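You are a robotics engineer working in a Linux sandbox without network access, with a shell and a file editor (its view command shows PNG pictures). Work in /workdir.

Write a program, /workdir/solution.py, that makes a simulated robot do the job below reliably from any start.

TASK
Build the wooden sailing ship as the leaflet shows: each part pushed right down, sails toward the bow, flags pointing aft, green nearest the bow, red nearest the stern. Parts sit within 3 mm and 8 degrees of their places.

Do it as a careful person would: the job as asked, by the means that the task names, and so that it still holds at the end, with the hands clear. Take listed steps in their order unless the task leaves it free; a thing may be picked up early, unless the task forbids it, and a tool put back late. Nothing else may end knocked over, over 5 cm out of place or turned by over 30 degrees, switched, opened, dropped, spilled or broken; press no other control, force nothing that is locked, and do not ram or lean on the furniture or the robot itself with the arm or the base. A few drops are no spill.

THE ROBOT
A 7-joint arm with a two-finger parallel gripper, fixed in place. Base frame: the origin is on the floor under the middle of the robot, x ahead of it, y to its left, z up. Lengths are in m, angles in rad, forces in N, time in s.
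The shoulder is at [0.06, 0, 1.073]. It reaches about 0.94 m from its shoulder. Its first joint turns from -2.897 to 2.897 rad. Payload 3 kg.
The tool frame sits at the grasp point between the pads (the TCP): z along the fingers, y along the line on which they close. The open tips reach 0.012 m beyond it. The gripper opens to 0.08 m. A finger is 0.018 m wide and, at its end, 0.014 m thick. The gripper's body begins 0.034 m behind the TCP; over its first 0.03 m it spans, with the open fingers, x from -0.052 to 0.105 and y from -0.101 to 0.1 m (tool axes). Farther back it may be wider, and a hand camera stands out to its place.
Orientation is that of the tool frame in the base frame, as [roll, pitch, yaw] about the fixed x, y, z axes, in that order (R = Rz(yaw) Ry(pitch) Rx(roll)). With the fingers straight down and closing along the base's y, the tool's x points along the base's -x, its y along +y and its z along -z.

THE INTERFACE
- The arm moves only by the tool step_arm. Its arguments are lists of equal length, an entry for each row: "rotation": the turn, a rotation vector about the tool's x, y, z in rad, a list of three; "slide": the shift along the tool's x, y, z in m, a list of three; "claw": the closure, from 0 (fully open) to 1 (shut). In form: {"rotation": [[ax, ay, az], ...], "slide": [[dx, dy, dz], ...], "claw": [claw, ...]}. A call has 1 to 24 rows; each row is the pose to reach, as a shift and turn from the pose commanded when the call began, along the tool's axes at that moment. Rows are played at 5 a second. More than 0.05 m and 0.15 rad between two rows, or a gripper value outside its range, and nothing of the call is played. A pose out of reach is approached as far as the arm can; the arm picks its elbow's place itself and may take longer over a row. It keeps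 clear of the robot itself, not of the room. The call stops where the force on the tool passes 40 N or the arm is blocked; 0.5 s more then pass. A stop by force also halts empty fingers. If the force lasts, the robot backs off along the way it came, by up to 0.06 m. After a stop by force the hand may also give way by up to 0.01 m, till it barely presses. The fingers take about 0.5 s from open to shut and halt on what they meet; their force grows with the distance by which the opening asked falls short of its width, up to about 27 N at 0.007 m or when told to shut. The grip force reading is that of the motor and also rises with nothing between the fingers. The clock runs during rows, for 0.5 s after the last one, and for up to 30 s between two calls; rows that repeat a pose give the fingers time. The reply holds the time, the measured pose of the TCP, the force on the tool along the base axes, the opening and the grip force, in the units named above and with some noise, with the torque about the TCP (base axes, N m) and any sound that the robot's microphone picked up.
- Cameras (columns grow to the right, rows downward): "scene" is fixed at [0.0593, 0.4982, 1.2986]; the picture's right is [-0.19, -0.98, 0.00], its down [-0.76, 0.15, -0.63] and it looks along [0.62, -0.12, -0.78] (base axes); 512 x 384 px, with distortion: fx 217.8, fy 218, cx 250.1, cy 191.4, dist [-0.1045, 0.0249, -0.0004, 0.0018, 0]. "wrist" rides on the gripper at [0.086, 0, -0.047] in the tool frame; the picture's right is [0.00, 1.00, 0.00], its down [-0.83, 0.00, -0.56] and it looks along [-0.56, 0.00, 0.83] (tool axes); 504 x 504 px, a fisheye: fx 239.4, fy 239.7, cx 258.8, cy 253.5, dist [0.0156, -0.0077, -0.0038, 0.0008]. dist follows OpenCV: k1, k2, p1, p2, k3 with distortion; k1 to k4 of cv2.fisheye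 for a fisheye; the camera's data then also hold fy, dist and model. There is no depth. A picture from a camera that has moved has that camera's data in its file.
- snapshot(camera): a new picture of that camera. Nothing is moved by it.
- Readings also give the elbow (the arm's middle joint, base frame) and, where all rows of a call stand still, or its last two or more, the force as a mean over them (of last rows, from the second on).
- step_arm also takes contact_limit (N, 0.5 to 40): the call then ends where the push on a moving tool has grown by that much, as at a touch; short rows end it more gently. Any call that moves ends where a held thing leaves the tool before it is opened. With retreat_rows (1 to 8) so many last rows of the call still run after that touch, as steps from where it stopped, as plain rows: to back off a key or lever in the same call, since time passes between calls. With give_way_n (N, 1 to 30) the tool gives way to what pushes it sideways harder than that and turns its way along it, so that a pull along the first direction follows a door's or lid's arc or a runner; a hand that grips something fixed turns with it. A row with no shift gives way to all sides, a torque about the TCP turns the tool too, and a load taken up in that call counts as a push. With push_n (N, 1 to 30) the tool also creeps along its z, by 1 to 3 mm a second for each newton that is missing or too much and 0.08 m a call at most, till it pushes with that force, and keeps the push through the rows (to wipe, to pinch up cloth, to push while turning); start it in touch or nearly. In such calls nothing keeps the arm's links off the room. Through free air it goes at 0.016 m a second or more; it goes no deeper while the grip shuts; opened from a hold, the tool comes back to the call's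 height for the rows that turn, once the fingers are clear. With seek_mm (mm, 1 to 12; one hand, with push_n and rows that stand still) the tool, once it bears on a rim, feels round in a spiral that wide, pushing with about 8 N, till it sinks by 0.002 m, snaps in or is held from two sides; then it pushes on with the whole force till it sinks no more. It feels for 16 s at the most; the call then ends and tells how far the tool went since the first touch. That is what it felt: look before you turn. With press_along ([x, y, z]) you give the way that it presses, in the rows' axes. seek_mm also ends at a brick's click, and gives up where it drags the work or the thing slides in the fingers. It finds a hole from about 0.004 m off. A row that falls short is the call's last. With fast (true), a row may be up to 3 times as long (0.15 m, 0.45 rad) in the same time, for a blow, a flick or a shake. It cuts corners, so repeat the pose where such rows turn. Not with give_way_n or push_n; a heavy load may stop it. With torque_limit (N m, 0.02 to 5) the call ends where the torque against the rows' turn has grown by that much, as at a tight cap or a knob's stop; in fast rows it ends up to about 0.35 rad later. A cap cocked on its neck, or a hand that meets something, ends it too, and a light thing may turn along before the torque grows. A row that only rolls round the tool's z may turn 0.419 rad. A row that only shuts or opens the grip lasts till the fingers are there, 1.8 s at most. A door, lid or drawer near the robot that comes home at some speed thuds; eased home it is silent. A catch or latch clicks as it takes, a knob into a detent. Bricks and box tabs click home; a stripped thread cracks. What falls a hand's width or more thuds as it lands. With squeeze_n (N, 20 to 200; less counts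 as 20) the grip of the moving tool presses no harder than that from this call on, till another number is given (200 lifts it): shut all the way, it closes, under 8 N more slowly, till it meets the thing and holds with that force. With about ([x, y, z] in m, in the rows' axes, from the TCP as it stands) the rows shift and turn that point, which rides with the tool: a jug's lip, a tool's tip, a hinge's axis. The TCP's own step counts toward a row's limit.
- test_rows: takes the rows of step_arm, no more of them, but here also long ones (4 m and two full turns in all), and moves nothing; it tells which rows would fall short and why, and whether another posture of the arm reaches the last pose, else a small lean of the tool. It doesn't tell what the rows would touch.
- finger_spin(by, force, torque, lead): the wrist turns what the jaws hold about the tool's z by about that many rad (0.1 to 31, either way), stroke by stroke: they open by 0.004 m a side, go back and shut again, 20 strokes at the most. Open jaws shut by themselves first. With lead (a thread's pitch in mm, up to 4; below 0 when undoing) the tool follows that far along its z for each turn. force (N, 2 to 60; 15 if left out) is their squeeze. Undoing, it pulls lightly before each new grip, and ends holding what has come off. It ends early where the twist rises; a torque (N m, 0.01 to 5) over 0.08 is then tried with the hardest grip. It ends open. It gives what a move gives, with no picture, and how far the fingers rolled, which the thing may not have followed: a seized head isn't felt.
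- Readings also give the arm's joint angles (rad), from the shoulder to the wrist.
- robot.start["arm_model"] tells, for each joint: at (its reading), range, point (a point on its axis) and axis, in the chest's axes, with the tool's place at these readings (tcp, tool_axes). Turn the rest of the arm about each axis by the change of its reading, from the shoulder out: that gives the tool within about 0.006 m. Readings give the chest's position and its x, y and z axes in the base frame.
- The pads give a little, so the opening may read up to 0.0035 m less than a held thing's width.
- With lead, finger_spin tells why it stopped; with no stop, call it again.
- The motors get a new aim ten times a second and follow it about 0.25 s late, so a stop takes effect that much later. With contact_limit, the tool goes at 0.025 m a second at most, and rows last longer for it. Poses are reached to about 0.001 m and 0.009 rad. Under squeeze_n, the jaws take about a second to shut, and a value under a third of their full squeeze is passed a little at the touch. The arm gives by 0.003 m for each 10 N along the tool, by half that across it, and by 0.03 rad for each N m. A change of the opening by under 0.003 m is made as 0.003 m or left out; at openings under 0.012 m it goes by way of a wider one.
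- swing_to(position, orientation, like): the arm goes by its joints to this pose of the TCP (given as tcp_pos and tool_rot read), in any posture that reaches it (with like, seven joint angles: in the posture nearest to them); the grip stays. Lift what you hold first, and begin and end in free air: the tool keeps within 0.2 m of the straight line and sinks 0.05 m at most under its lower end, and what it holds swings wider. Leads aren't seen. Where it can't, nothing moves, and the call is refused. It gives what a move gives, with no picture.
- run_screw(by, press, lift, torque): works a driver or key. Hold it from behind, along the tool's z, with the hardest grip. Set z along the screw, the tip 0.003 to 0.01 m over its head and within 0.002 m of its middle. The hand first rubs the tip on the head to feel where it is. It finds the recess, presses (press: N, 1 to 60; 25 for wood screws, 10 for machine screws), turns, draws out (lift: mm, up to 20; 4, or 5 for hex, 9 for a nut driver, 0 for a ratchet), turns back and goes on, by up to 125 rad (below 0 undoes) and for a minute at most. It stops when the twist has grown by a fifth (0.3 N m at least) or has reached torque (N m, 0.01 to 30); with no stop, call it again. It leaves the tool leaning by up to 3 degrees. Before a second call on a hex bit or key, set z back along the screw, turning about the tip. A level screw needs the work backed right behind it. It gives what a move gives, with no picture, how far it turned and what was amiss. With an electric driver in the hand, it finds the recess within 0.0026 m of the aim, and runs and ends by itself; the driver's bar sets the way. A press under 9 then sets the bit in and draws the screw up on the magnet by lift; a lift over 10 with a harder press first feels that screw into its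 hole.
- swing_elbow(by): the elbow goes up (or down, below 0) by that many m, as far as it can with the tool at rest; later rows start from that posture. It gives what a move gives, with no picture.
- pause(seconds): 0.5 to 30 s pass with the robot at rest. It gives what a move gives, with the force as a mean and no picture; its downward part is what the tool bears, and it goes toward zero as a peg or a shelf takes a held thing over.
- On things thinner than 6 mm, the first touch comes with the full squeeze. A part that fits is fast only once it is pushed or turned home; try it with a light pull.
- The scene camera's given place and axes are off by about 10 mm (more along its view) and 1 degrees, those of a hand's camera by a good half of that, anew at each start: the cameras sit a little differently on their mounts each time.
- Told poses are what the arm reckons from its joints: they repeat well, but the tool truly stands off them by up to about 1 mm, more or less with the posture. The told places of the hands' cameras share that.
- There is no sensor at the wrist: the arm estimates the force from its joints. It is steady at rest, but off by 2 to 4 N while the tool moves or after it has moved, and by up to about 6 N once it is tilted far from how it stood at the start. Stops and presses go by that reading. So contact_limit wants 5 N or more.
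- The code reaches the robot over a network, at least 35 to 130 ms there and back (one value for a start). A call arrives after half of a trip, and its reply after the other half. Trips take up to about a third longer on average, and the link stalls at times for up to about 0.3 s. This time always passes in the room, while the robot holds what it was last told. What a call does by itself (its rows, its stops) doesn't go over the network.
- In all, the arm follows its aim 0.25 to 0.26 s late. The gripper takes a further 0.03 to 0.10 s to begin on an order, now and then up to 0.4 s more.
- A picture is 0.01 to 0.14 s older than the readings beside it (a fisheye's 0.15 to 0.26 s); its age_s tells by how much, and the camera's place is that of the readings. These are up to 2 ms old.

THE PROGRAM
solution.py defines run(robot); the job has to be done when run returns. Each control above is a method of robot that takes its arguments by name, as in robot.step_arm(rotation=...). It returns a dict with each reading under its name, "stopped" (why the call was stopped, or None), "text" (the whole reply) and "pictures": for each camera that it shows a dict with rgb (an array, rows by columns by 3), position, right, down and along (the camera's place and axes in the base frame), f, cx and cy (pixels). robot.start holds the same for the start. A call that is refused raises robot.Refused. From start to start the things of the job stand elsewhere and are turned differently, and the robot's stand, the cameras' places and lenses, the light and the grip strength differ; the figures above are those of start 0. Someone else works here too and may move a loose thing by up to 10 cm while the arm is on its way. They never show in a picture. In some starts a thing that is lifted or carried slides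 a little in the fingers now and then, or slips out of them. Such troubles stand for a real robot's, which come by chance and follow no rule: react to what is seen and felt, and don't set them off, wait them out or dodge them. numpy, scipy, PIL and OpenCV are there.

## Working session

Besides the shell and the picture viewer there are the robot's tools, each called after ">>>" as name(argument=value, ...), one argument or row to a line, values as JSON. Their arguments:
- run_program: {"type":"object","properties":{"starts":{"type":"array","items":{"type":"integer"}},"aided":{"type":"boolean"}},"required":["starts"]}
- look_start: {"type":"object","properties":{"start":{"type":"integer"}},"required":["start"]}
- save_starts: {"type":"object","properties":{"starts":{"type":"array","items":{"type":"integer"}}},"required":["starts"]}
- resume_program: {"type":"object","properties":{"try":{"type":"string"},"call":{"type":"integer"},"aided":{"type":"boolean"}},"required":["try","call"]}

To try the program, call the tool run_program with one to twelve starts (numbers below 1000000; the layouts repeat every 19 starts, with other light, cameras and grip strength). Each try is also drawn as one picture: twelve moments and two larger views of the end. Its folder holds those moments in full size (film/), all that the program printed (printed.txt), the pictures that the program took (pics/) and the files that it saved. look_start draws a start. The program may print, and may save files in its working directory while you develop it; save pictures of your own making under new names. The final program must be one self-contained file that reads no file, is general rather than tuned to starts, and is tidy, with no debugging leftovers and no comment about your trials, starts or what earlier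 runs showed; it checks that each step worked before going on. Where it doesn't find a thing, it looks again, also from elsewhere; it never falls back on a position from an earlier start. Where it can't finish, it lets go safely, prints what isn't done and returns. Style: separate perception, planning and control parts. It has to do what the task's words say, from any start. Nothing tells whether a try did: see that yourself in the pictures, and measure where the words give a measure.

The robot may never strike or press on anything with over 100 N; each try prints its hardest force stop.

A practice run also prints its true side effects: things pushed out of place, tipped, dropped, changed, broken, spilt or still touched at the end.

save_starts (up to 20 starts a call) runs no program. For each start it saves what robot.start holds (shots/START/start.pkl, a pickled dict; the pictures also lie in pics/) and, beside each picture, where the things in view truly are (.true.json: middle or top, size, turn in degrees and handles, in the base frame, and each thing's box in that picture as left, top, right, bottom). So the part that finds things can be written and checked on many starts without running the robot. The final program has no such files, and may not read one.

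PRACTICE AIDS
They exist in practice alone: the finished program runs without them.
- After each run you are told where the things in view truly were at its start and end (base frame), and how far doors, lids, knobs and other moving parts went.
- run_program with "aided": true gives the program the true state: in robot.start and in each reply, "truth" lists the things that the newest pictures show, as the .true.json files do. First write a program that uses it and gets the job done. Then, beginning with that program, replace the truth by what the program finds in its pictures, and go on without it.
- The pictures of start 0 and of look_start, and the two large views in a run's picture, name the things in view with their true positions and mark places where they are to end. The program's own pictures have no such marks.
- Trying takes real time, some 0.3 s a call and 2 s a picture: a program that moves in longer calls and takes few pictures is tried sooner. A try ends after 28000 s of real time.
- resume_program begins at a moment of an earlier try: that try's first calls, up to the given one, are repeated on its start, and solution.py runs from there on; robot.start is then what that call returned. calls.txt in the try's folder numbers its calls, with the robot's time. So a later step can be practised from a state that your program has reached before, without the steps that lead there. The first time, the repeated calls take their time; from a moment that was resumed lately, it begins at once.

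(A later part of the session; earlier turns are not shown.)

```bash
cd /workdir && for s in 171 176 177 179 182 184 185 189; do python dev/lg.py 27 $s; done | cut -c1-200
```

```text
== 027_start171 ['955/320 checkpoint cpu 249 mem 221/407'] The ship is built. 
   64/31 found 22 lacking ['lifeboat']
99/42 MOVE helm@425,280 -> helm direct 2.0 w16 tilt 18
   177/74 found [] lacking ['lifeboat']
177/74 MOVE ss a-20 r0@586,168 -> None 4.4 w18 tilt 6
   187/79 hull again ['0.79', '0.79', '0.79', '0.79'] [-0.1 1.4 0|0 0 -0.1]
   211/86 search [0.58635422 0.16763078 0.75602594]
   223/92 found ['lifeboat@598,156'] lacking []
295/114 MOVE cannon@716,-63 -> cannon to port 6.5 w41 tilt 15
   307/119 pinch 0.26 open 15.2 1 [0.3 0.6 0.1|-0.6 1.5 -1.3]
   323/123 laid cannon a0 r-26@373,386 0.28 [8.7 -0.1 2.4|-14.9 -29.5 127.1] T(-4 -1 -3) y163 t0/27
   323/123 search [0.36377818 0.38508908 0.75066523]
   335/129 found ['cannon@368,385'] lacking []
802/272 MOVE green flag@523,270 -> green flag direct 0.7 w15 tilt 0
   830/281 press 6 short 2.8 [ 1.6 -0.5] [0.5 0. ] [0.4 0. ] [0.7 0.7] [0.1, -0.7, 1.9]
   831/281 press 14 short 2.7 [1. 0.4] [0.7, -1.7, 2.9]
== 027_start176 ['969/297 checkpoint cpu 314 mem 214/395'] The ship is built. 
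65/32 MOVE cabin@166,419 -> cabin direct 0.1 w58 tilt 0
   92/41 press 6 short 8.1 [-0.7 1.1] [-0.6 -0. ] [0.1 0.2] [0.3 0.1] [0.5, 1.1, -1.6]
108/44 MOVE lifeboat@486,512 -> lifeboat 4.9 w39 tilt 15
   112/46 seen 0.21 [0 -0.3 0.3|0 0 -0.9] T?
   112/46 search [0.48611911 0.51201538 0.74837553]
   124/52 found ['lifeboat@563,520'] lacking []
124/52 MOVE lifeboat@563,520 -> lifeboat 5.1 w39 tilt 0
   136/57 pinch 0.18 open 21.1 2 [-0.7 1.7 -0.4|-3.3 -1.6 33.2]
151/61 MOVE lifeboat@149,465 -> lifeboat direct 0.2 w23 tilt 0
   177/70 press 6 short 6.8 [-1.3 0.6] [-0. 0.] [-0. 0.] [-0.7 0.9] [-0.2, 0.9, -1.0]
   178/70 press 14 short 6.0 [0.1 0.3] [-0.2, 0.0, -3.5]
   181/71 SLID 0.18 0.81 [0 0 -1.2|0 -0.2 0] T(-0 1 -0) y-180 t0/0
193/73 MOVE helm@412,608 -> helm direct 5.6 w16 tilt 9
   220/82 press 6 short 6.2 [-0.3 -0.1] [ 0.1 -0.1] [-0.1 -0.2] [ 0.4 -0.2] [0.2, -1.0, 0.5]
   221/82 press 14 short 5.9 [ 0.2 -0.3] [1.0, -0.9, 0.5]
   228/83 press 6 short 6.5 [ 0.4 -0.7] [-0.2 0.3] [-0.3 0.1] [-0.3 -0.3] [0.2, -2.3, 0.8]
   229/83 press 14 short 6.2 [-0.1 -0.4] [0.5, -0.4, 0.4]
   236/84 press 6 short 6.0 [-0.9 0.2] [ 0.1 -0. ] [0.3 0.1] [-0.4 -0.1] [2.0, -1.5, 0.2]
245/86 MOVE cannon@341,320 -> cannon to starboard direct 0.7 w16 tilt 0
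   272/95 press 6 short 7.0 [-0.8 -0. ] [-0.7 0.1] [-0.3 0.3] [-0.4 0.3] [0.5, -0.3, -0.1]
   273/95 press 14 short 6.9 [-0.3 0.3] [-2.2, -0.2, 2.2]
   280/96 press 6 short 7.0 [ 0. -0.3] [-0.2 -0.2] [0.1 0.4] [-0.5 0.5] [-0.1, -0.5, 0.1]
   281/96 press 14 short 7.0 [-0.6 0.5] [-0.7, -0.1, 1.3]
   288/97 press 6 short 6.1 [-0.8 0.5] [0.4 0.3] [0.3 0.5] [-0. -0.1] [-2.0, -1.2, -0.5]
   289/97 STOP stopped in row 4: the force on the tool passed its limit at 40 N (the readings are from after the stop); the commanded pose is now the measured one [383.5 429.3 825.7|166.0 69.1 
297/99 MOVE cannon@598,321 -> cannon to port direct 2.8 w16 tilt 9
   326/108 press 6 short 6.1 [-1.4 -0.4] [0.1 0.5] [-0.2 -0.5] [-0.4 -0. ] [-0.6, -0.1, -0.7]
335/110 MOVE short mast@230,756 -> short mast bow direct 0.2 w8 tilt 0
   362/119 press 6 short 14.2 [-0. 0.4] [-0.5 0.4] [-0.5 0.3] [-0.8 0.8] [-2.3, 0.3, -0.9]
443/143 MOVE ls@58,654 -> ls bow direct 1.3 w18 tilt 0
   470/152 press 6 short 26.5 [-1. 1.6] [-0.1 0. ] [-0.1 0. ] [-0. -0.6] [-0.6, 2.0, 1.9]
   477/153 press 6 short 26.8 [-1.3 0.9] [0.4 0.6] [ 0.4 -0.5] [0.5 0.1] [-1.1, 0.0, -0.1]
529/167 MOVE ls@14,688 -> ls stern direct 1.3 w18 tilt 0
   556/176 press 6 short 26.5 [-0.7 1.2] [0.3 0.1] [-0. 0.4] [-0. 0.5] [-1.4, -0.2, 2.7]
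   563/177 press 6 short 26.4 [-0.8 0.6] [0.2 0.7] [-0.1 0.1] [0.2 0.5] [0.1, 0.0, 0.8]
579/180 MOVE topmast@471,46 -> topmast bow direct 0.2 w8 tilt 0
   607/189 press 6 short 13.7 [-0.8 -0. ] [-0.3 -0.6] [-0.1 0.4] [0.1 1.1] [-2.2, -2.0, 0.3]
   614/190 press 6 short 13.6 [-0.5 0.2] [-0.4 0.5] [-0.5 0.3] [-0. 0.9] [-0.7, -0.3, -0.9]
666/204 MOVE topmast@550,422 -> topmast stern direct 1.6 w8 tilt 18
   692/213 press 6 short 14.5 [-1.4 -1.1] [-0.7 0.9] [ 0.4 -0.2] [ 0.3 -0. ] [-0.2, 1.3, -2.1]
   699/214 press 6 short 14.4 [-1. -0.9] [-0.2 0.5] [0. 0.7] [-0.1 0.8] [0.0, 0.5, 0.1]
788/239 MOVE ss a-89 r32@573,143 -> ss stern 5.0 w0 tilt 0
   795/241 tipped [0.2 0.5 0.1|0.2 -0.2 0.2] [-0.9, -0.8, 0.3]
== 027_start177 ['962/303 checkpoint cpu 269 mem 238/396'] The ship is built. 
67/32 MOVE cabin@552,216 -> cabin direct 0.2 w60 tilt 9
   95/41 press 6 short 5.3 [-0. 0.3] [-0.2 0.3] [-0. 0.1] [-0.2 -0.4] [-0.2, 0.8, -1.7]
104/43 MOVE helm@511,99 -> helm direct 0.6 w16 tilt 0
   131/52 press 6 short 8.3 [-0.1 -0.2] [-0. 0.] [-0.3 0.4] [-0.4 0.2] [0.1, 1.5, 1.8]
   138/53 press 6 short 8.0 [ 0. -0.1] [-0. 1.] [-0.2 -0.2] [-0.2 -0.1] [-1.2, 1.1, 1.1]
   145/54 press 6 short 7.6 [ 1.1 -0.2] [-0.8 0.2] [-0. 0.7] [-0.1 0.7] [-0.8, 0.2, 1.1]
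189/66 MOVE lifeboat@577,518 -> lifeboat 6.2 w39 tilt 0
   202/71 pinch 0.24 open 21.1 2 [0.3 0.6 -0.2|-0.9 -2.4 -36.8]
288/97 MOVE cannon@597,33 -> cannon to port 5.9 w33 tilt 15
   301/102 pinch 0.00 open 31.2 2 [0 -0.1 0|1.6 0 -4.8]
   304/103 held 0.22 askew [-0.8 0.1 -0.3|1.3 0.2 -5.0] T(-0 0 0) y-6 t0/0
390/128 MOVE short mast@814,472 -> short mast bow direct 1.9 w8 tilt 36
   419/137 press 6 short 14.0 [-0.7 -0.5] [0.3 0.1] [-0.5 1. ] [-0.7 0.7] [-1.2, 1.6, -1.1]
536/172 MOVE ls a-50 r0@569,450 -> ls stern 10.4 w29 tilt 13
   548/177 pinch 0.32 open 17.5 2 [-0.1 0.5 -0.2|13.3 -1.9 4.7]
   566/181 search [0.54735758 0.41244395 0.74639118]
   579/187 found ['ls a-50 r0@556,417'] lacking []
615/198 MOVE topmast@783,-79 -> topmast bow direct 0.2 w8 tilt 0
   642/207 press 6 short 13.4 [-0.6 0.6] [ 0.9 -0.2] [0.5 0.2] [1. 0.5] [-2.3, 0.8, -0.5]
   649/208 press 6 short 13.6 [0.1 0.6] [0.2 0.6] [-0.3 -0.2] [ 0.1 -0.2] [-1.2, 0.9, 1.1]
807/255 MOVE ss@648,-116 -> ss stern direct 1.8 w18 tilt 9
   835/264 press 6 short 2.5 [-0.7 -1.1] [-0.1 0.1] [ 0. -0.1] [0.4 0.4] [-0.6, 0.6, 1.6]
916/288 MOVE green flag@585,119 -> green flag direct 5.2 w15 tilt 27
   962/303 sits cannon@646,142 0.26 2 [1.0 0 -0.3|-0.2 2.1 1.8] T(-0 3 0) y0 t0/0
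== 027_start179 ['959/316 checkpoint cpu 221 mem 208/407'] The ship is built. 
   65/32 found 22 lacking ['cannon']
65/32 MOVE cabin@123,453 -> cabin direct 0.1 w60 tilt 0
   91/41 press 6 short 6.8 [-0.2 0.1] [0.5 0.3] [-0.8 0. ] [ 0.5 -0.4] [1.0, -0.3, 1.6]
138/56 MOVE helm@315,416 -> helm direct 4.7 w16 tilt 25
   162/65 SLID 0.24 0.48 [0.2 0.2 1.3|0 -2.9 0] T(1 0 -1) y-0 t2/3
175/67 MOVE cannon@514,242 -> cannon to starboard direct 3.7 w16 tilt 0
   252/99 found [] lacking ['cannon']
252/99 MOVE ss a-43 r0@368,213 -> None 6.7 w29 tilt 13
   269/104 pinch 0.35 open 17.6 2 [1.5 -3.0 1.1|-15.5 7.5 -6.6]
   288/108 search [0.36774117 0.21312607 0.74748842]
   300/114 found ['cannon@349,218'] lacking []
300/114 MOVE cannon@349,218 -> cannon to port direct 1.0 w16 tilt 0
   319/121 SLID 0.24 0.86 [0 -0.1 2.5|0 0.1 0] T(-0 -1 -0) y-1 t0/0
   325/124 SLID 0.33 0.76 [1.5 0 1.2|0 2.1 0] T(1 0 -1) y0 t1/3
   336/127 press 6 short 8.9 [-0.4 -0.3] [-0.2 -0.1] [-0.1 -0.3] [-0.2 -0.3] [-1.1, 0.0, 1.2]
   343/128 press 6 short 9.0 [ 0.1 -0. ] [ 0.1 -0.2] [-0.1 -0.2] [-0.2 -0.2] [-0.3, -0.5, 0.8]
   350/129 press 6 short 8.9 [ 0. -0.5] [-0.4 -0.2] [-0.3 -0.1] [-0.2 -0.1] [-1.4, 0.3, 1.6]
   357/130 press 6 short 7.6 [-0.4 -0.6] [ 0.1 -0.3] [ 0.1 -0.1] [-0.3 -0.2] [0.5, -0.4, 1.4]
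   364/131 press 6 short 9.1 [ 0.1 -0.5] [-0.3 0.3] [-0.3 0.3] [-0.2 0.1] [-0.2, 0.1, 0.9]
449/156 MOVE short mast@160,699 -> short mast stern direct 0.2 w8 tilt 0
   475/165 press 6 short 14.2 [ 1.3 -0.2] [ 0.1 -0.4] [ 0. -0.2] [0.1 0.1] [-1.6, -1.0, 0.6]
== 027_start182 ['1039/335 checkpoint cpu 358 mem 250/400'] The ship is built. 
135/54 MOVE lifeboat@451,361 -> lifeboat 4.7 w63 tilt 0
   146/58 miss True 0 [0.5 0 -0.5|0.1 -0.1 -0.1] [ 0.627 0.56 0.098 2.255 -0.161 0.328 01 ]
   148/58 TROUBLE the fingers missed the part
148/58 MOVE lifeboat@451,361 -> lifeboat 4.8 w63 tilt 15
   154/60 seen 0.00 [1.3 4.7 -0.1|0 0 6.4] T?
   154/60 search [0.45053148 0.36135075 0.74855748]
   167/66 found ['lifeboat@463,436'] lacking []
167/66 MOVE lifeboat@463,436 -> lifeboat 6.6 w38 tilt 30
   180/71 pinch 0.00 open 21.6 2 [-0.8 1.6 -1.5|14.0 1.5 -25.7]
196/75 MOVE lifeboat@292,473 -> lifeboat direct 0.2 w23 tilt 0
   222/84 press 6 short 6.1 [-0.6 -0.2] [-0.6 -0.6] [-0.4 -0.3] [ 0.4 -0.1] [0.7, 1.1, 0.2]
   223/84 press 14 short 5.6 [ 0.4 -0.1] [1.2, 0.6, -0.9]
449/153 MOVE ls@87,644 -> ls bow direct 1.3 w18 tilt 0
   469/160 SLID 0.18 0.80 [0.8 0.1 1.2|-0.1 -4.2 0] T(-1 1 -1) y-0 t5/5
   483/164 press 6 short 26.0 [-0.4 0.3] [-0.2 0.2] [ 0.1 -0.9] [ 0.6 -0.4] [0.3, 0.2, -0.5]
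   490/165 press 6 short 26.4 [-0.1 0.7] [-0.1 0.1] [-0.1 -0. ] [-0.2 0.3] [0.4, 0.6, 0.2]
798/258 MOVE ss a-43 r0@600,10 -> ss stern 9.1 w29 tilt 13
   810/263 pinch 0.29 open 17.8 2 [0.3 3.4 0|15.0 4.9 4.2]
   825/267 laid ss a-59 r0@276,450 0.40 [7.3 1.9 -6.3|1.2 -16.5 1.4] T?
   825/267 search [0.27964249 0.46008298 0.74666634]
   837/273 found ['ss a-43 r0@278,454'] lacking []
874/284 MOVE green flag@378,363 -> green flag direct 0.7 w15 tilt 0
   884/289 hull again ['0.81', '0.81', '0.81', '0.81'] [-0.5 -0.5 0|0 0 0.3]
   906/296 press 6 short 12.5 [0. 0.1] [ 0. -0.1] [-0.2 0. ] [-0.4 0.6] [0.0, 0.7, 0.9]
   913/297 press 6 short 11.5 [-0.5 -1.2] [0.6 0.2] [0.6 0. ] [0.2 0.5] [0.6, 0.3, 0.5]
   914/297 press 14 short 10.9 [0.2 0.8] [0.9, 0.9, 0.9]
== 027_start184 ['988/304 checkpoint cpu 218 mem 223/402'] The ship is built. 
170/65 MOVE cannon@312,357 -> cannon to starboard direct 0.7 w16 tilt 0
   198/74 press 6 short 6.2 [-0.4 -0.2] [0.2 0.4] [0.4 0.2] [ 0.4 -0. ] [0.9, 0.0, -0.3]
207/76 MOVE cannon@420,99 -> cannon to port direct 3.2 w16 tilt 9
   234/85 press 6 short 5.4 [ 0.4 -0.3] [ 0.3 -0.1] [ 0.4 -0.3] [ 0.1 -0.7] [3.2, 0.2, -1.4]
527/173 MOVE topmast@270,457 -> topmast middle direct 0.2 w8 tilt 0
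   554/182 press 6 short 13.5 [-0.1 0.7] [ 0. -0.2] [-0.2 -0.1] [0.1 0.4] [1.8, 1.7, -1.5]
   561/183 press 6 short 14.2 [ 0. -0.2] [ 0.2 -0.2] [-0.4 0.1] [-0.3 0.6] [0.7, -1.9, -2.1]
577/186 MOVE topmast@616,225 -> topmast stern direct 0.3 w8 tilt 0
   597/194 base 0.27 [0.3 0.2 0.5|0 0 0] held 0.84 T(-0 -0 -0) y90 t0/0
   600/195 base 0.20 [0.5 0.2 0|0 0 0] held 0.85 T(0 -1 0) y90 t0/0
687/219 MOVE ss a-43 r0@486,197 -> ss stern 12.5 w19 tilt 13
   700/224 pinch 0.12 open 7.1 3 [-0.1 1.3 -1.5|27.9 0.2 -0.5]
   703/225 pinch 0.20 open 4.8 3 [-0.2 0.9 -0.7|-0.5 0.7 3.4]
   716/228 laid ss a-31 r0@247,434 0.09 [20.4 7.5 -6.4|-5.9 11.9 -6.6] T(-24 3 -6) y-9 t43/31
   716/228 search [0.25119724 0.45228533 0.74666634]
   728/234 found ['ss a-43 r0@223,438'] lacking []
835/267 MOVE red flag@375,347 -> red flag direct 1.0 w15 tilt 0
   861/276 press 6 short 11.6 [-0.3 0.2] [-0.3 0.1] [ 0.7 -0.1] [1.4 0.1] [0.4, -2.0, 0.4]
   862/276 press 14 short 11.4 [0.3 0.4] [1.4, -1.4, 0.6]
   869/277 press 6 short 11.2 [-0.3 -0.1] [-0.4 0.2] [ 0.7 -0.3] [1.6 0.2] [0.6, 0.7, 1.4]
   870/277 press 14 short 11.0 [0.1 0.3] [1.6, -0.5, 2.1]
   877/278 press 6 short 11.1 [0.8 1. ] [ 0.4 -0.2] [ 0.4 -0.2] [-0.5 -0. ] [2.6, -0.3, 0.6]
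   878/278 press 14 short 10 [ 0.8 -0.3] [0.4, 0.1, -0.6]
   885/279 press 6 short 11.3 [0.2 0.4] [-0.1 -0.4] [0.1 0. ] [1.2 0.6] [2.0, 0.4, 1.1]
   886/279 press 14 short 11.2 [1.6 0.6] [1.4, -0.1, 3.9]
   893/280 press 6 short 11.0 [ 0.8 -0. ] [0.6 0.2] [-0.4 0.6] [-1.4 -0.7] [2.0, -1.1, 1.3]
   894/280 press 14 short 11.0 [1. 0.1] [1.0, -0.4, 1.7]
   901/281 press 6 short 11.5 [-0.2 0.3] [0.4 0.1] [ 0.2 -0.1] [0.7 0.2] [3.0, 0.8, 0.5]
   902/281 press 14 short 11.3 [ 1. -0.7] [1.3, 1.4, 0.3]
   909/282 press 6 short 11.4 [-0.5 0.4] [ 0.7 -0.1] [ 0.1 -0. ] [0. 0.3] [1.3, -0.3, 1.5]
   910/282 press 14 short 11.2 [1.2 0.3] [1.7, -1.4, 3.1]
   917/283 press 6 short 11.2 [0.2 0.2] [0.1 0.4] [-0. -0.8] [0.9 0.3] [-0.2, -2.2, 1.3]
   918/283 press 14 short 11.2 [1.1 0.3] [1.2, 0.0, 2.2]
   920/283 TROUBLE the part does not go in
933/286 MOVE red flag@268,467 -> red flag direct 0.7 w15 tilt 0
   960/295 press 6 short 13.7 [ 0.7 -0.2] [-0.4 0. ] [-0.2 0.2] [0.1 0. ] [1.3, -1.7, -0.4]
== 027_start185 ['1030/342 checkpoint cpu 442 mem 247/427'] The ship is built. 
   63/31 found 22 lacking ['ls']
63/31 MOVE cannon@340,695 -> None 6.7 w26 tilt 15
   76/36 pinch 0.00 open 15.0 2 [0.3 1.5 0.1|6.1 0 -22.9]
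   79/37 held 0.40 askew [0.9 0.6 0.2|6.1 0 -22.6] T(4 -1 -0) y-1 t2/0
   82/38 SLID 0.03 0.40 [-1.6 0 5.4|0 -11.6 0] T(-2 -6 6) y-0 t2/12
128/52 MOVE helm@566,615 -> None 7.2 w20 tilt 0
   140/57 pinch 0.00 open 1.6 2 [-0.3 0.7 0|-0.1 0 23.3]
   143/58 held 0.00 askew [0.4 0 1.0|-0.1 -0.5 23.5] T(3 2 2) y-0 t3/4
   146/59 audit cannon a-6 r-23@367,422 0.25 1 0.16
155/61 MOVE helm@414,391 -> helm direct 1.1 w16 tilt 9
   165/66 hull again ['0.85', '0.85', '0.85', '0.85'] [0 0.3 0|0 0 0]
312/110 MOVE short mast@449,770 -> short mast bow direct 1.3 w8 tilt 27
   339/119 press 6 short 15.3 [-0.1 -0.9] [ 0.2 -0.5] [-0.1 -0.3] [-0.1 0.2] [0.4, -1.8, -1.2]
464/155 MOVE ls@171,644 -> ls middle direct 1.3 w18 tilt 0
   542/187 found ['ls a-50 r0@212,767'] lacking []
542/187 MOVE ls a-50 r0@212,767 -> ls stern 14.0 w20 tilt 13
   555/192 pinch 0.25 open 4.6 3 [1.7 2.4 -6.3|27.3 -2.3 10]
   571/196 laid ls a-100 r-6@532,320 0.38 [10.3 -6.8 5.6|-3.1 -9.9 -17.9] T(-2 -3 -15) y-154 t90/100
   571/196 search [0.52683053 0.32416879 0.76101726]
   584/202 found ['ls a-90 r0@530,316'] lacking []
584/202 MOVE ls a-90 r0@530,316 -> ls stern 7.5 w0 tilt 0
   591/204 tipped [-0.4 0.2 -0.1|-0.1 0.2 0.1] [-0.2, -1.5, -0.9]
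733/248 MOVE topmast@783,419 -> topmast stern direct 1.5 w8 tilt 18
   755/257 base 0.18 [0.2 -0.1 0|0 0 0] held 0.75 T?
== 027_start189 ['978/324 checkpoint cpu 314 mem 256/399'] The ship is built. 
66/32 MOVE cabin@226,569 -> cabin direct 0.3 w60 tilt 9
   92/41 press 6 short 6.3 [0. 0.2] [0.3 0.2] [ 0.5 -0. ] [0.4 0.4] [-0.2, -1.0, 0.6]
   93/41 press 14 short 5.9 [0.5 0.2] [-0.2, -1.8, 0.2]
243/86 MOVE cannon@252,511 -> cannon to port direct 0.6 w16 tilt 0
   270/95 press 6 short 7.0 [0.5 0.3] [-0.4 -0.4] [-0.2 -0.4] [-0.8 -0.1] [0.1, 0.2, 0]
279/97 MOVE short mast@255,737 -> short mast bow direct 0.3 w8 tilt 0
   305/106 press 6 short -3.1 [-0.6 1.4] [1.1 0. ] [0.9 0. ] [-0.8 0.7] [-1.4, -0.3, -1.5]
   306/106 press 14 short -3.2 [-0.7 0.9] [-4.0, 0.1, 9.4]
457/152 MOVE ls a-37 r0@27,710 -> ls stern 13.5 w18 tilt 13
   469/157 pinch 0.38 open 7.1 3 [0.7 -0.4 0.5|1.0 -0.1 2.1]
   485/161 laid ls@285,552 0.23 [12.2 -24.5 -12.9|1.0 48.5 -13.6] T(-6 34 6) y-4 t51/7
   485/161 search [0.26066232 0.55758267 0.74639118]
   497/167 found ['ls a-50 r0@277,584'] lacking []
738/242 MOVE ss a-42 r0@489,270 -> ss stern 7.9 w29 tilt 13
   750/247 pinch 0.22 open 17.5 2 [-0.8 1.8 -1.0|12.0 4.5 -4.1]
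903/293 MOVE red flag@241,536 -> red flag direct 0.9 w15 tilt 9
   946/308 UNSEAT lifeboat
   946/308 search [0.41299003 0.58746857 0.81849635]
   962/316 UNSEAT lifeboat
   962/316 search [0.41291834 0.58751923 0.81849628]
```

```bash
cd /workdir && cat src/g_grasp.py; grep -n "def topmast_shape" -B12 -A32 src/b2_parts.py
```

```text
# =============================================================================
# Planning: grasps
# =============================================================================

MOST_TILT = 56 * DEG
FINGER_TIP = 11.5 * MM
PAD_GAP = 4.5 * MM
MOVE_COST = 3.0  # what it costs to put a part down and take it anew; a cost of 1 is a slight risk


class Grasps:
    """Ways to hold a part: the tool's poses in the part's frame, the widths between the pads, and their costs."""

    def __init__(self, poses, widths, costs):
        self.poses, self.widths, self.costs = np.reshape(poses, (-1, 4, 4)), np.array(widths), np.array(costs)

    def __len__(self):
        return len(self.costs)

    def only(self, picks):
        return Grasps(self.poses[picks], self.widths[picks], self.costs[picks])


def pad_places(shape, block, axis, R, slack=0.0):
    """Good places for the TCP, with widths and costs, when the tool is turned by R and pinches this block along the axis.

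    slack tells how far the rest of the shape may stand out between the pads.
    """
    middle, size = block.mean(1), np.ptp(block, axis=1)
    width, first, second = size @ np.abs(R[:, 1]) + 2 * slack, (axis + 1) % 3, (axis + 2) % 3
    face = np.zeros((11, 11, 3))
    face[..., first], face[..., second] = np.meshgrid(*[np.linspace(-5, 5, 11) / 11 * size[k] for k in (first, second)])
    face, points = face.reshape(-1, 3) @ R, (shape.rough - middle) @ R
    beyond, finger = np.abs(points[:, 1]) - width / 2, PAD_GAP + 16 * MM + np.clip(-0.8 * points[:, 2] - 5 * MM, 0, 12 * MM)
    proud = np.r_[points[(beyond > 0.5 * MM) & (beyond < finger) & (np.abs(points[:, 0]) < 25 * MM)], [(1, 1, 1)]]
    sides, depths = (g.reshape(-1, 1) * MM for g in np.meshgrid(np.arange(-10, 11, 2), np.arange(-20, 4, 1.25)))
    touch = (np.abs(face[:, 0] - sides) < 8.9 * MM) & (np.abs(face[:, 2] - depths - 1.8 * MM) < 7.8 * MM)
    area = touch.mean(1) * size[first] * size[second] / MM ** 2 + 1e-6
    contact = touch @ face / np.maximum(touch.sum(1, keepdims=True), 1)
    finger_room = np.maximum(np.abs(proud[:, 0] - sides) - 9.5 * MM, proud[:, 2] - depths - FINGER_TIP).min(1)
    palm_room = points[:, 2].min() - depths[:, 0] + 34 * MM
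    lever = np.linalg.norm((middle + contact @ R.T)[:, :2], axis=1)
    off_pad = np.hypot(contact[:, 0] - sides[:, 0], contact[:, 2] - depths[:, 0] - 1.8 * MM)
    costs = ((60 / area) ** 2 + 0.3 * (np.minimum(lever, 15 * MM) / (10 * MM)) ** 2 + 0.5 * (off_pad / (10 * MM)) ** 2
             + np.clip(1 - finger_room / (4 * MM), 0, 9) ** 2 + np.clip(1 - palm_room / (10 * MM), 0, 9) ** 2)
    costs[(area < 35) | (finger_room < 1.2 * MM) | (palm_room < 3 * MM) | (width > 0.078 - 2 * PAD_GAP)] = np.inf
    table = costs.reshape(-1, 11)
    row, column = np.unravel_index(table.argmin(), table.shape)
    shallower = [r * 11 + table[r].argmin() for r in range(row + 1)]
    aside = [table[:, c].argmin() * 11 + c for c in (column - 4, column - 2, column + 2, column + 4) if 0 <= c < 11]
    return [(pose(R * flip, middle + R @ (sides[k, 0], 0, depths[k, 0])), width, costs[k])
            for k in shallower + aside if costs[k] < min(3, costs.min() + 1.5) for flip in ((1, 1, 1), (-1, -1, 1))]


def blocks(pinches):
    return [(extents(*block) * MM, "xyz".index(axis)) for *block, axes in pinches for axis in axes]


@functools.cache
def grasps_of(kind):
    """The grasps that hold the part squarely, by two flat faces; flaps are taken from the foot's side only."""
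    rows = []
    for pinches, least in ((kind.pinches, -2), (kind.flaps, 0.94)):
        for (block, axis), angle in itertools.product(blocks(pinches), np.arange(0, 360, 9)):
            R = turn(np.eye(3)[axis] * angle * DEG) @ np.roll(np.eye(3), axis - 1, 0)
            rows += pad_places(kind.shape, block, axis, R) if R[2, 2] > least else []
    return Grasps(*zip(*rows))


def rough_grasps(thing):
    """Grasps at any heading that will do to shift the part; the pads may take it askew or by its ends."""
    rows, kind = [(np.eye(4), 0, np.inf)], thing.kind
    holds = [(*block, most_skew * DEG, risk) for pinches, most_skew, risk in ((kind.pinches, 47, 0), (kind.ends, 47, 0.5), (kind.flaps, 10, 0.5))
             for block in blocks(pinches)]
    for yaw, lean, roll in itertools.product(np.arange(0, 180, 10), np.arange(-45, 46, 15), (0, -13, 13)):
        R = thing.pose[:3, :3].T @ Rotation.from_euler("ZYX", (yaw, lean, roll), degrees=True).as_matrix() @ TOOL_DOWN
        for block, axis, most_skew, risk in holds:
            skew = np.arccos(min(abs(R[axis, 1]), 1))
            if skew < most_skew:
                swing = skew * np.linalg.norm(kind.shape.outmost - block.mean(1), axis=1).max()
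                extra = risk + (skew / (45 * DEG)) ** 2 + (swing / 0.035) ** 2 + abs(lean) * DEG * skew + abs(roll) / 20
                places = pad_places(kind.shape, block, axis, R, min(5 * MM, 12 * MM * skew))
                rows += [(T, width, cost + extra) for T, width, cost in places]
    grasps = Grasps(*zip(*rows))
    return grasps.only(np.isfinite(grasps.costs + posture_cost(thing.pose @ grasps.poses, grasps.widths)))


def squared(kind, at):
    """The pose in which the pads will hold the part: a round one that lies rolls until its peg is square between them."""
    if kind.alike != ROUND or abs(at[2, 2]) > 0.7:
        return at
    return at @ pose(turn(EZ * ((heading(at[2, :3]) + np.pi / 4) % (np.pi / 2) - np.pi / 4)))


def tilt_cost(tools):
    """The cost of leaning the tool; infinite where it leans too far."""
    tilts = np.arccos(np.clip(-tools[..., 2, 2], -1, 1))
    return np.where(tilts < MOST_TILT, (tilts / (42 * DEG)) ** 2, np.inf)


def hand_bottom(tools, widths):
    """The lowest height to which the hand reaches, less the room that it should keep."""
    up, height = tools[..., 2, :3], tools[..., 2, 3]
    tips = FINGER_TIP * -up[..., 2] + 9 * MM * np.abs(up[..., 0]) + (widths / 2 + PAD_GAP + 14 * MM) * np.abs(up[..., 1])
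    return height + np.minimum(-tips - 1.2 * MM, (up @ PALM.outmost.T).min(-1) - 5 * MM)


def posture_cost(tools, widths):
    return np.where(hand_bottom(tools, widths) > BENCH_Z, tilt_cost(tools), np.inf)


@functools.cache
def toppling(kind):
    """A table of the part's sides; for each, the rest that it comes to when let go with that side up, and how doubtful that is.

    A part that is nearly balanced may stay as it is.
    """
    steps = np.arange(3000) + 0.5
    heights, angles = 1 - steps / 1500, steps * np.pi * (3 - np.sqrt(5))
    ups = np.c_[np.sqrt(1 - heights ** 2)[:, None] * np.c_[np.cos(angles), np.sin(angles)], heights]
    arms, rolled, rests = kind.shape.outmost - kind.centre, ups, np.array([T[2, :3] for T, _ in kind.rests])
    for _ in range(150):
        foot = arms[(rolled @ arms.T).argmin(1)]
        lever = foot - rolled * np.sum(foot * rolled, 1, keepdims=True)
        rolled = unit(rolled + 1.5 * DEG * unit(lever) * (np.linalg.norm(lever, axis=1, keepdims=True) > 2 * MM))
    table, outcomes = cKDTree(ups), (rolled @ rests.T).argmax(1)
    return table, outcomes, angle_between(rolled[table.query(ups, 24)[1]], rests[outcomes, None]).max(1)


LEANING = np.array([pose(turn(EY * angle * DEG) @ TOOL_DOWN) for angle in range(-55, 56, 5)])


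def lay_options(kind, grasps):
    """For each grasp and each lean of the tool: the part's height over the bench when it is let go, its rest and the cost."""
    ups = np.einsum("lk,gjk->lgj", LEANING[:, 2, :3], grasps.poses[:, :3, :3])
    touching = np.array([-(up @ kind.shape.outmost.T).min(1) for up in ups])
    heights = np.maximum(touching, -np.sum(ups * grasps.poses[:, :3, 3], 2) - hand_bottom(LEANING[:, None], grasps.widths))
    table, outcomes, doubts = toppling(kind)
    nearest = table.query(ups)[1]
    rests, rest_rows = outcomes[nearest], np.array([T[2] for T, _ in kind.rests])
    fall = heights + ups @ kind.centre - (rest_rows @ (*kind.centre, 1))[rests]
    on_belly = (rest_rows[:, 0] < -0.1) & (kind in SAILS)
    shaky = np.minimum(ramp(np.array([margin for _, margin in kind.rests]), 10 * DEG, 5 * DEG), 1) + 20 * on_belly
    costs = (tilt_cost(LEANING[:, None]) + fall / (10 * MM) + ramp(fall, 0.015, 0.025) + angle_between(ups, rest_rows[rests, :3])
             + 6 * doubts[nearest] + shaky[rests])
    costs[fall > 0.035] = np.inf
    flaps = by_flap(kind, grasps)
    rests[:, flaps], costs[:, flaps] = leaning_rest(kind), 1.0
    return heights.T, rests.T, costs.T


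def at_rest_about(at, rest, point):
    """The pose in that rest which is nearest to this one, with the point of the part kept over its place."""
    R = aligning(at[:3, :3] @ rest[2, :3], EZ) @ at[:3, :3]
    return pose(R, (*(apply(at, point) - R @ point)[:2], BENCH_Z + rest[2, 3]))


def toppled(kind, at, rest):
    """The pose that a part takes when it topples over its lowest corner into that rest."""
    return at_rest_about(at, rest, kind.shape.outmost[np.argmin(kind.shape.outmost @ at[2, :3])])


@functools.lru_cache(30)
def makeshifts_at(kind, place):
    grasps = rough_grasps(Thing(kind, np.frombuffer(place).reshape(4, 4)))
    return grasps, *lay_options(kind, grasps)[1:]


def makeshifts(thing):
    """The rough grasps for a part as it lies, with the rests that they lead to and the costs of that."""
    return makeshifts_at(thing.kind, thing.pose.tobytes())


def leaning_rest(kind):
    """The number of the rest in which a sail leans back on its foot and its hub; from there it is easily taken."""
    return np.argmax([T[2, :3] @ (1, 0, 1) for T, _ in kind.rests])


def on_its_back(kind, at):
    """Whether the part is a sail that stands on the back of its hub, from where a push tips it into its leaning rest."""
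    return kind in SAILS and at[2, 0] > 0.75 and at[2, 2] < 0.35


def by_flap(kind, grasps):
    """Which of the grasps hold a sail by the foot of its cloth, as is needed to roll it over."""
    return (kind in SAILS) & (grasps.poses[:, 2, 3] < -12 * MM) & (grasps.poses[:, 2, 2] > 0.9)


def on_hub_edge(grasp):
    """The pose of a sail that hangs by its flap and stands on the back edge of its hub, tipped as far as the hand allows."""
    for angle in range(220, 200, -2):
        at = pose(turn(EY * angle * DEG)) @ pose(None, (16.9 * MM, 0, -12 * MM))
        if hand_bottom(at @ grasp.poses[0], grasp.widths[0]) > 2 * MM:
            break
    return at


def rolling_path(grasp):
    """The tool's poses and openings that roll over a sail which stands on the edge of its hub, in the sail's frame.

    The fingers open step by step, while the tip of the one on the cloth's front leads it round the edge and down.
    """
    sail, front = on_hub_edge(grasp), np.sign(grasp.poses[0, 0, 1]) * EY / 2
    held, path = sail @ grasp.poses[0], [(grasp.poses[0], grasp.widths[0], 0)]
    tip = apply(held, front * grasp.widths[0] + FINGER_TIP * EZ)
    tips = [turn(EY * angle * DEG) @ tip for angle in (10, 23, 37, 52)] + [(x * MM, tip[1], z * MM) for x, z in ((36, 37), (48, 28))]
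    for tip, width, back in zip(tips, np.multiply((13, 21, 32, 44, 50, 50), MM), range(4, 28, 4)):
        R = turn(EY * -back * DEG) @ held[:3, :3]
        path.append((inverse(sail) @ pose(R, tip - R @ (front * width + FINGER_TIP * EZ)), width, 0))
    return Grasps(*zip(*path))


def tipping_push(sail):
    """The pose into which the sail is tipped, and paths of the shut fingers that do it, for the ways the tool may face.

    A sail that leans on its yard is pushed at the hub; one that stands straight is pressed at the foot of its cloth.
    """
    way, paths = unit(np.cross(sail.pose[:3, 1], EZ)), []
    if abs(sail.pose[2, 1]) > 0.25:
        spot, side, spacing, steps = (8 * MM, 0, 12 * MM), 1, 90, ((-8, -8), (18, -3))
    else:
        spot, side, spacing, steps = (21 * MM, 0, sail.shape.corners[:, 2].min() + 10 * MM), -1, 30, ((-8, 7), (14, -12))
    for angle in np.arange(0, 360, spacing) * DEG:
        R = turn(EZ * (heading(way) + angle)) @ TOOL_DOWN
        edge = FINGER_TIP * R[:, 2] + side * way * (np.abs(level(angle)) @ (9, 13, 0)) * MM
        paths.append([pose(R, apply(sail.pose, spot) - edge + (ahead * way + up * EZ) * MM) for ahead, up in steps])
    return toppled(sail.kind, sail.pose, sail.kind.rests[leaning_rest(sail.kind)][0]), paths


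@functools.cache
def regrasp_tables(kind):
    """The costs of taking the part from each rest with each grasp, and where each grasp can lay it at what cost."""
    grasps = grasps_of(kind)
    taking = [grasps.costs + posture_cost(squared(kind, shifted(T, BENCH_Z * EZ)) @ grasps.poses, grasps.widths)
              for T, _ in kind.rests]
    return np.array(taking), *lay_options(kind, grasps)[1:]


def regrasp_values(kind, finishing):
    """From the cost of finishing with each grasp: the cost from each rest on, and from each grasp on by way of a rest."""
    taking, rests, laying = regrasp_tables(kind)
    by_rest, tipping = np.inf, np.where([on_its_back(kind, T) for T, _ in kind.rests], MOVE_COST, np.inf)
    for _ in range(4):
        from_rest = (taking + np.minimum(finishing, by_rest)).min(1)
        from_rest = np.minimum(from_rest, tipping + from_rest[leaning_rest(kind)])
        by_rest = (laying + from_rest[rests]).min(1) + MOVE_COST
    return from_rest, by_rest
54-
55-def cannon_shape():
56-    return Shape([box(16.2, 21.5, (0, 11.6), DARK), rod((0, 10.4, 15.7), (0, -20, 17.8), 4.1, YELLOW, 3.5)], MM)
57-
58-
59-def mast_shape(length):
60-    collar = length - 26
61-    return Shape([peg(0, 0, (5.7, 8, 8), (0, 2, 14.5), TEAK), rod((0, 0, 14.5), (0, 0, 17), 7.6, DARK),
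62-                  rod((0, 0, 17), (0, 0, collar - 4), 5.9, TEAK), rod((0, 0, collar - 4), (0, 0, collar), 7.6, DARK),
63-                  stud(0, 0, collar, length)])
64-
65-
66:def topmast_shape():
67-    return Shape([rod((0, 0, 0), (0, 0, 17.9), 13.6, DARK, sides=16), rod((0, 0, 17.9), (0, 0, 58), 5.4, TEAK),
68-                  rod((0, 0, 58), (0, 0, 62), 7.4, DARK), stud(0, 0, 62, 87)])
69-
70-
71-def sail_shape(yard, head, foot, drop):
72-    def cloth(down, across):
73-        belly = (1 - across ** 2) * (20 * down - 16.8 * down ** 2)
74-        return 12.1 + 11.5 * down - 5.9 * down ** 2 + belly, across * (head + down * (foot - head)), 6 - down * (6 + drop)
75-
76-    solids = [box((-16.9, 7.9), 17.8, (0, 12), TEAK), hole(0, 8.8, 12), hole(0, 8.8, 0),
77-              rod((11, -yard, 7), (11, yard, 7), 2.95, TEAK)]
78-    for (top, low), (left, right) in itertools.product(((0, 0.45), (0.45, 0.98)), ((-0.98, -0.4), (-0.4, 0.4), (0.4, 0.98))):
79-        patch = np.array([cloth(top, left), cloth(top, right), cloth(low, right), cloth(low, left)])
80-        solids.append(Solid([patch - 0.4 * EX, patch + 0.4 * EX], CLOTH, outlined=False))
81-    side = (0.08, 0.3, 0.55, 0.8)
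82-    hem = [cloth(d, -1) for d in side] + [cloth(1, a) for a in np.linspace(-1, 1, 7)] + [cloth(d, 1) for d in side[::-1]]
83-    return Shape(solids, 2 * MM, [hem], [(14.5, -foot, -drop), (14.5, foot, -drop)])
84-
85-
86-def flag_shape(colour):
87-    pennant = Solid([[(-1, y, 19), (-1, y, 35.6), (-27.2, y, 27.5)] for y in (-0.4, 0.4)], colour)
88-    return Shape([box(14.7, 14.7, (0, 15.7), colour), rod((0, 0, 15.7), (0, 0, 35.8), 1.6, GREY, sides=8), pennant], MM)
89-
90-
91-def sail_rack_shape(seat):
92-    posts = [box((x - 6.8, x + 6.8), 13.6, (11, seat), PINE) for x in (-55, 0, 55)]
93-    pins = [peg(x, 0, (7.2, 7.2, 5.2), (seat, seat + 8, seat + 10), PINE) for x in (-55, 0, 55)]
94-    return Shape([box((-80, 88), 59.5, (0, 11), PINE), *posts, *pins], 3 * MM)
95-
96-
97-def mast_rack_shape():
98-    return Shape([box(149.8, 49.7, (0, 21.5), PINE)], 3 * MM)
```

```bash
cd /workdir && python dev/lg.py 27 181 744 830 | cut -c1-170;  python dev/lg.py 27 181 1040 1082 | cut -c1-170; cat src/e3_track.py
```

```text
== 027_start181 ['1319/463 checkpoint cpu 1213 mem 284/447'] bow, small sail in the middle, small sail at the stern, green flag, yellow flag, red flag 
744/238 SEATED topmast middle
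744/238 sits topmast@482,510 0.60 2 [0 1.6 -0.5|0.5 0 -0.4] T(-0 -1 -0) y180 t0/0
744/238 MOVE topmast@792,390 -> topmast stern direct 0.6 w8 tilt 9
748/240 seen 0.62 [-0.5 -0.6 -0.6|0.2 0.2 3.9] T(1 -1 -0) y90 t0/0
748/240 hull 0.70 False [-1.3 -2.9 0|0 0 0.3]
751/241 again 0.51 [0.1 -0.7 0.5|0 0.1 -5.1]
754/242 again 0.56 [0 0.3 0.1|0 -0.1 0.5]
756/243 pinch 0.92 open 7.6 1 [0.8 1.2 0.7|-0.1 0.3 0.8]
758/243 STOP stopped in row 4: the held thing left the tool; the commanded pose is now the measured one [789.4 386.6 858.5|-167.5 -56.2 -13.0]
758/243 TROUBLE the part slipped out of the fingers
758/243 search [0.7894 0.3866 0.8585]
771/249 found ['topmast a98 r0@737,342'] lacking []
771/249 MOVE topmast a98 r0@737,342 -> topmast stern 26.4 w23 tilt 15
775/251 seen 0.68 [-0.7 -0.6 -0.4|-0.2 0 0] T(0 -2 -0) y-6 t98/99
778/252 again 0.64 [0.3 0.1 0.1|0 -0.1 0]
781/253 again 0.61 [-0.2 0 0|0.1 0 0]
783/254 pinch 0.30 open 7.1 2 [0.7 -1.5 -0.4|-5.2 -6.0 17.6]
786/255 held 0.49 askew [0.5 -1.4 -0.3|-5.4 -5.8 17.6] T(4 2 -1) y-7 t100/105
799/258 laid topmast a98 r0@509,268 0.72 [0.5 1.0 -2.6|0.2 0 0] T(-0 -1 -0) y-2 t98/99
799/258 MOVE topmast a98 r0@509,268 -> topmast stern 25.1 w24 tilt 0
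803/260 seen 0.76 [-0.2 -0.1 -0.3|0 0 0] T(-0 -1 -0) y-2 t98/99
806/261 again 0.75 [0 0 0|0 0 0]
809/262 again 0.69 [-0.4 0.1 0.2|0 0 0]
811/263 pinch 0.65 open 7.2 2 [-0.9 -0.9 -1.2|0.5 0.1 20]
814/264 held 0.73 square [-1.8 -0.5 -1.2|0.4 0.4 19.8] T(-0 0 -1) y16 t98/99
818/265 STOP stopped in row 3: the held thing left the tool; the commanded pose is now the measured one [317.2 385.2 775.2|90.4 -155.6 -0.4]
818/265 TROUBLE the part slipped out of the fingers
818/265 search [0.3172 0.3852 0.7752]
830/271 sits cannon@498,453 0.39 3 [-0.6 0.6 -0.2|-0.3 0.4 -0.4] T(1 0 0) y-1 t0/0
830/271 sits lifeboat@447,544 0.65 2 [-0.6 -2.2 0.9|-3.3 0.8 0.4] T(-0 -1 -1) y-180 t0/0
830/271 found ['topmast a-98 r0@329,406'] lacking []
830/271 MOVE topmast a-98 r0@329,406 -> topmast stern 18.6 w24 tilt 0
== 027_start181 ['1319/463 checkpoint cpu 1213 mem 284/447'] bow, small sail in the middle, small sail at the stern, green flag, yellow flag, red flag 
1040/340 laid topmast a156 r81@452,300 0.73 [0.4 -0.5 -2.8|0 -0.3 -3.5] T(0 -1 0) y87 t98/98
1040/340 MOVE topmast a-180 r82@452,300 -> topmast stern 26.2 w8 tilt 15
1045/342 seen 0.73 [0 0.1 -0.8|0.1 -0.2 3.5] T(-0 -1 -0) y88 t98/98
1048/343 again 0.71 [0.2 0 0|0.1 -0.2 -3.5]
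1051/344 again 0.69 [0 0.1 0|0.1 0 -3.5]
1053/345 pinch 0.87 open 7.1 1 [-0.1 0.4 -0.2|0.1 0.1 0.6]
1056/346 held 0.71 square [0 0.1 -0.5|0.1 -0.1 0.4] T(-0 -1 0) y88 t98/98
1070/349 laid topmast@503,277 0.00 [0 0 0|0 0 0] T?
1070/349 search [0.50286816 0.2772512 0.7835 ]
1082/355 sits ls@483,509 0.80 2 [0 -0.8 0.2|0.1 0.2 -0.5] T?
1082/355 sits ls@554,438 0.74 2 [0.3 -0.5 0.4|-0.3 0.3 0.5] T(1 -2 -2) y1 t0/0
1082/355 sits cannon@539,494 0.44 2 [0 0.3 1.1|-1.0 -1.1 0.5] T(-1 -1 0) y-0 t0/0
1082/355 sits cannon@498,453 0.50 3 [-0.4 -0.5 0.1|-0.8 -0.3 -0.1] T(1 -0 0) y-0 t0/0
1082/355 found ['topmast a98 r0@502,346'] lacking []
1082/355 search [0.50181308 0.34600403 0.75010467]


# =============================================================================
# Perception: keeping track of things that are known
# =============================================================================

def share_in_view(body, view, others):
    points = body.skin[:80]
    shown = view.shows(points)
    for other in others:
        shown &= ~other.hides(view.eye, points)
    return shown.mean()


def at_rest(thing):
    """The nearest pose in which the part can stay on the bench or in a rack, or None if there is none near."""
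    slots = {place[2] for rack in RACKS for kind, place in rack.slots if kind is thing.kind}
    rests = [T for T, _ in thing.kind.rests] + [pose(None, EZ * height * MM) for height in slots]
    poses = [at_rest_about(thing.pose, rest, thing.kind.centre) for rest in rests]
    misfits = [max(apart / (5 * MM), angle / (9 * DEG)) for apart, angle in (gap(at, thing.pose) for at in poses)]
    return poses[np.argmin(misfits)] if min(misfits) < 1 else None


def refitted(thing, views, others, rng=None):
    """The part as the views show it, at rest if that fits them. With rng, other turns and places nearby are tried too."""
    others = [other for other in others if other is not thing]
    best = settle(Thing(thing.kind, thing.pose), views, others, spread=(3 * MM,) * 3 + (0.08,) * 3)
    if rng:
        variant = best_variant(thing, views, others, rng, 2 if best.merit > 0.55 else 12)
        best = variant if variant.merit > best.merit + 0.03 else best
    if (rest := at_rest(best)) is not None:
        resting = settle(Thing(thing.kind, rest), views, others, (3, 2), (2 * MM, 2 * MM, 0.5 * MM, 0.003, 0.003, 0.1))
        best = resting if resting.merit > best.merit - 0.05 else best
    return best


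class Hold:
    """A part between the pads; at is its pose in the tool's frame.

    One picture hardly tells how far away a part is. Its outline is therefore traced while its pose is known,
    and later pictures are only compared with that.
    """

    def __init__(self, thing, view):
        self.kind, self.opening, self.at = thing.kind, view.opening, inverse(view.tool) @ thing.pose
        self.merits, self.sure = [], False
        self.trace(view)

    @property
    def grasp(self):
        return Grasps([inverse(self.at)], [self.opening + 0.5 * MM], [0.0])

    @property
    def square(self):
        """Whether the part is known to lie flat between the pads."""
        return self.sure and any(gap(at, self.at)[1] < 4 * DEG for at in self.pinched(self.kind.pinches))

    def body(self, tool=np.eye(4)):
        return Thing(self.kind, tool @ self.at)

    def pinched(self, pinches):
        """The poses that the part takes if the pads come to lie flat on one of the pinches."""
        for block, axis in blocks(pinches):
            side, middle = self.at[:3, axis] * np.sign(self.at[1, axis]), block.mean(1)
            if side[1] > 0.6 and abs(np.ptp(block[axis]) - self.opening - 0.5 * MM) < 2.5 * MM:
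                flat = nudged(self.at, np.r_[0, 0, 0, turn_vector(aligning(side, EY))], apply(self.at, middle))
                yield shifted(flat, -EY * apply(flat, middle))

    def trace(self, view):
        body = self.body(view.tool)
        match = EdgeMatch(view, body, [], 2)
        world, gradient, offset, weight = match.terms(1.2)
        plain = weight > 0.4 * match.weight
        world += gradient * (offset / np.sum(gradient ** 2, 1))[:, None]
        self.points, self.tangents = apply(inverse(body.pose), world[plain]), match.tangents[plain]

    def traced_edges(self, view, body, _):
        shown = view.shows(apply(body.pose, self.points))
        return self.points[shown], self.tangents[shown]

    def tracked(self, at, view, spread, frame, reaches=(3, 2)):
        """The part with its traced outline fitted to the view, beginning at this pose between the pads."""
        thing = Thing(self.kind, view.tool @ at)
        thing.merit = fit(thing, [view], [], reaches, spread, view.tool @ frame, self.traced_edges)
        return thing

    def pinch(self, view, others):
        """Finds how the part came to lie as the fingers shut."""
        self.opening = view.opening
        flat = list(self.pinched(self.kind.pinches))
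        seen = [self.tracked(at, view, (0.7 * MM, 0.5 * MM, 0.7 * MM, 0.003, 0.02, 0.003), np.eye(4))
                for at in flat if gap(at, self.at)[1] < 8 * DEG]
        if not seen or seen[0].merit < 0.45:
            seen = [settle(Thing(self.kind, view.tool @ at), [view], others, spread=(MM, MM, MM, 0.05, 0.05, 0.1), frame=view.tool)
                    for at in (*flat, *self.pinched(self.kind.ends), self.at)]
        best = max(seen, key=lambda thing: thing.merit)
        log("  pinch %.2f open %.1f" % (best.merit, self.opening / MM), len(seen), show(inverse(view.tool) @ best.pose @ inverse(self.at)))  #DBG
        self.at, self.sure = inverse(view.tool) @ best.pose, best.merit > 0.45
        self.trace(view)

    def follow(self, view):
        """Looks whether the part has slid or turned between the pads."""
        down = unit(-view.tool[2, :3] * (1, 0, 1))
        frame, spread = pose(aligning(EZ, down)), (0.5 * MM, 0.1 * MM, 3 * MM, 0.001, 0.1, 0.001)
        stayed = self.tracked(self.at, view, (1e-6,) * 6, frame, (2,))
        slid = self.tracked(self.at, view, spread, frame)
        if slid.merit < 0.7:
            step = 3 * MM / (self.kind.shape.radius + np.linalg.norm(self.body().middle))
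            starts = [nudged(self.at, np.r_[down * way * MM, EY * angle], np.zeros(3))
                      for way in range(-6, 13, 3) for angle in np.r_[-np.arange(step, 0.4, step), np.arange(0, 0.4, step)]]
            tried = sorted((self.tracked(at, view, spread, frame, (4,)) for at in starts), key=lambda thing: -thing.merit)
            tried = [self.tracked(inverse(view.tool) @ thing.pose, view, spread, frame) for thing in tried[:4]]
            slid = max(slid, *tried, key=lambda thing: thing.merit - 8 * gap(thing.pose, stayed.pose)[0] - 0.3 * gap(thing.pose, stayed.pose)[1])
        if slid.merit > max(1.3 * stayed.merit, 0.3) + 0.1:
            log("  SLID %.2f %.2f" % (stayed.merit, slid.merit), show(inverse(view.tool) @ slid.pose @ inverse(self.at)), off_truth(slid))  #DBG
            self.at = inverse(view.tool) @ slid.pose
        self.merits.append(max(stayed.merit, slid.merit))
```

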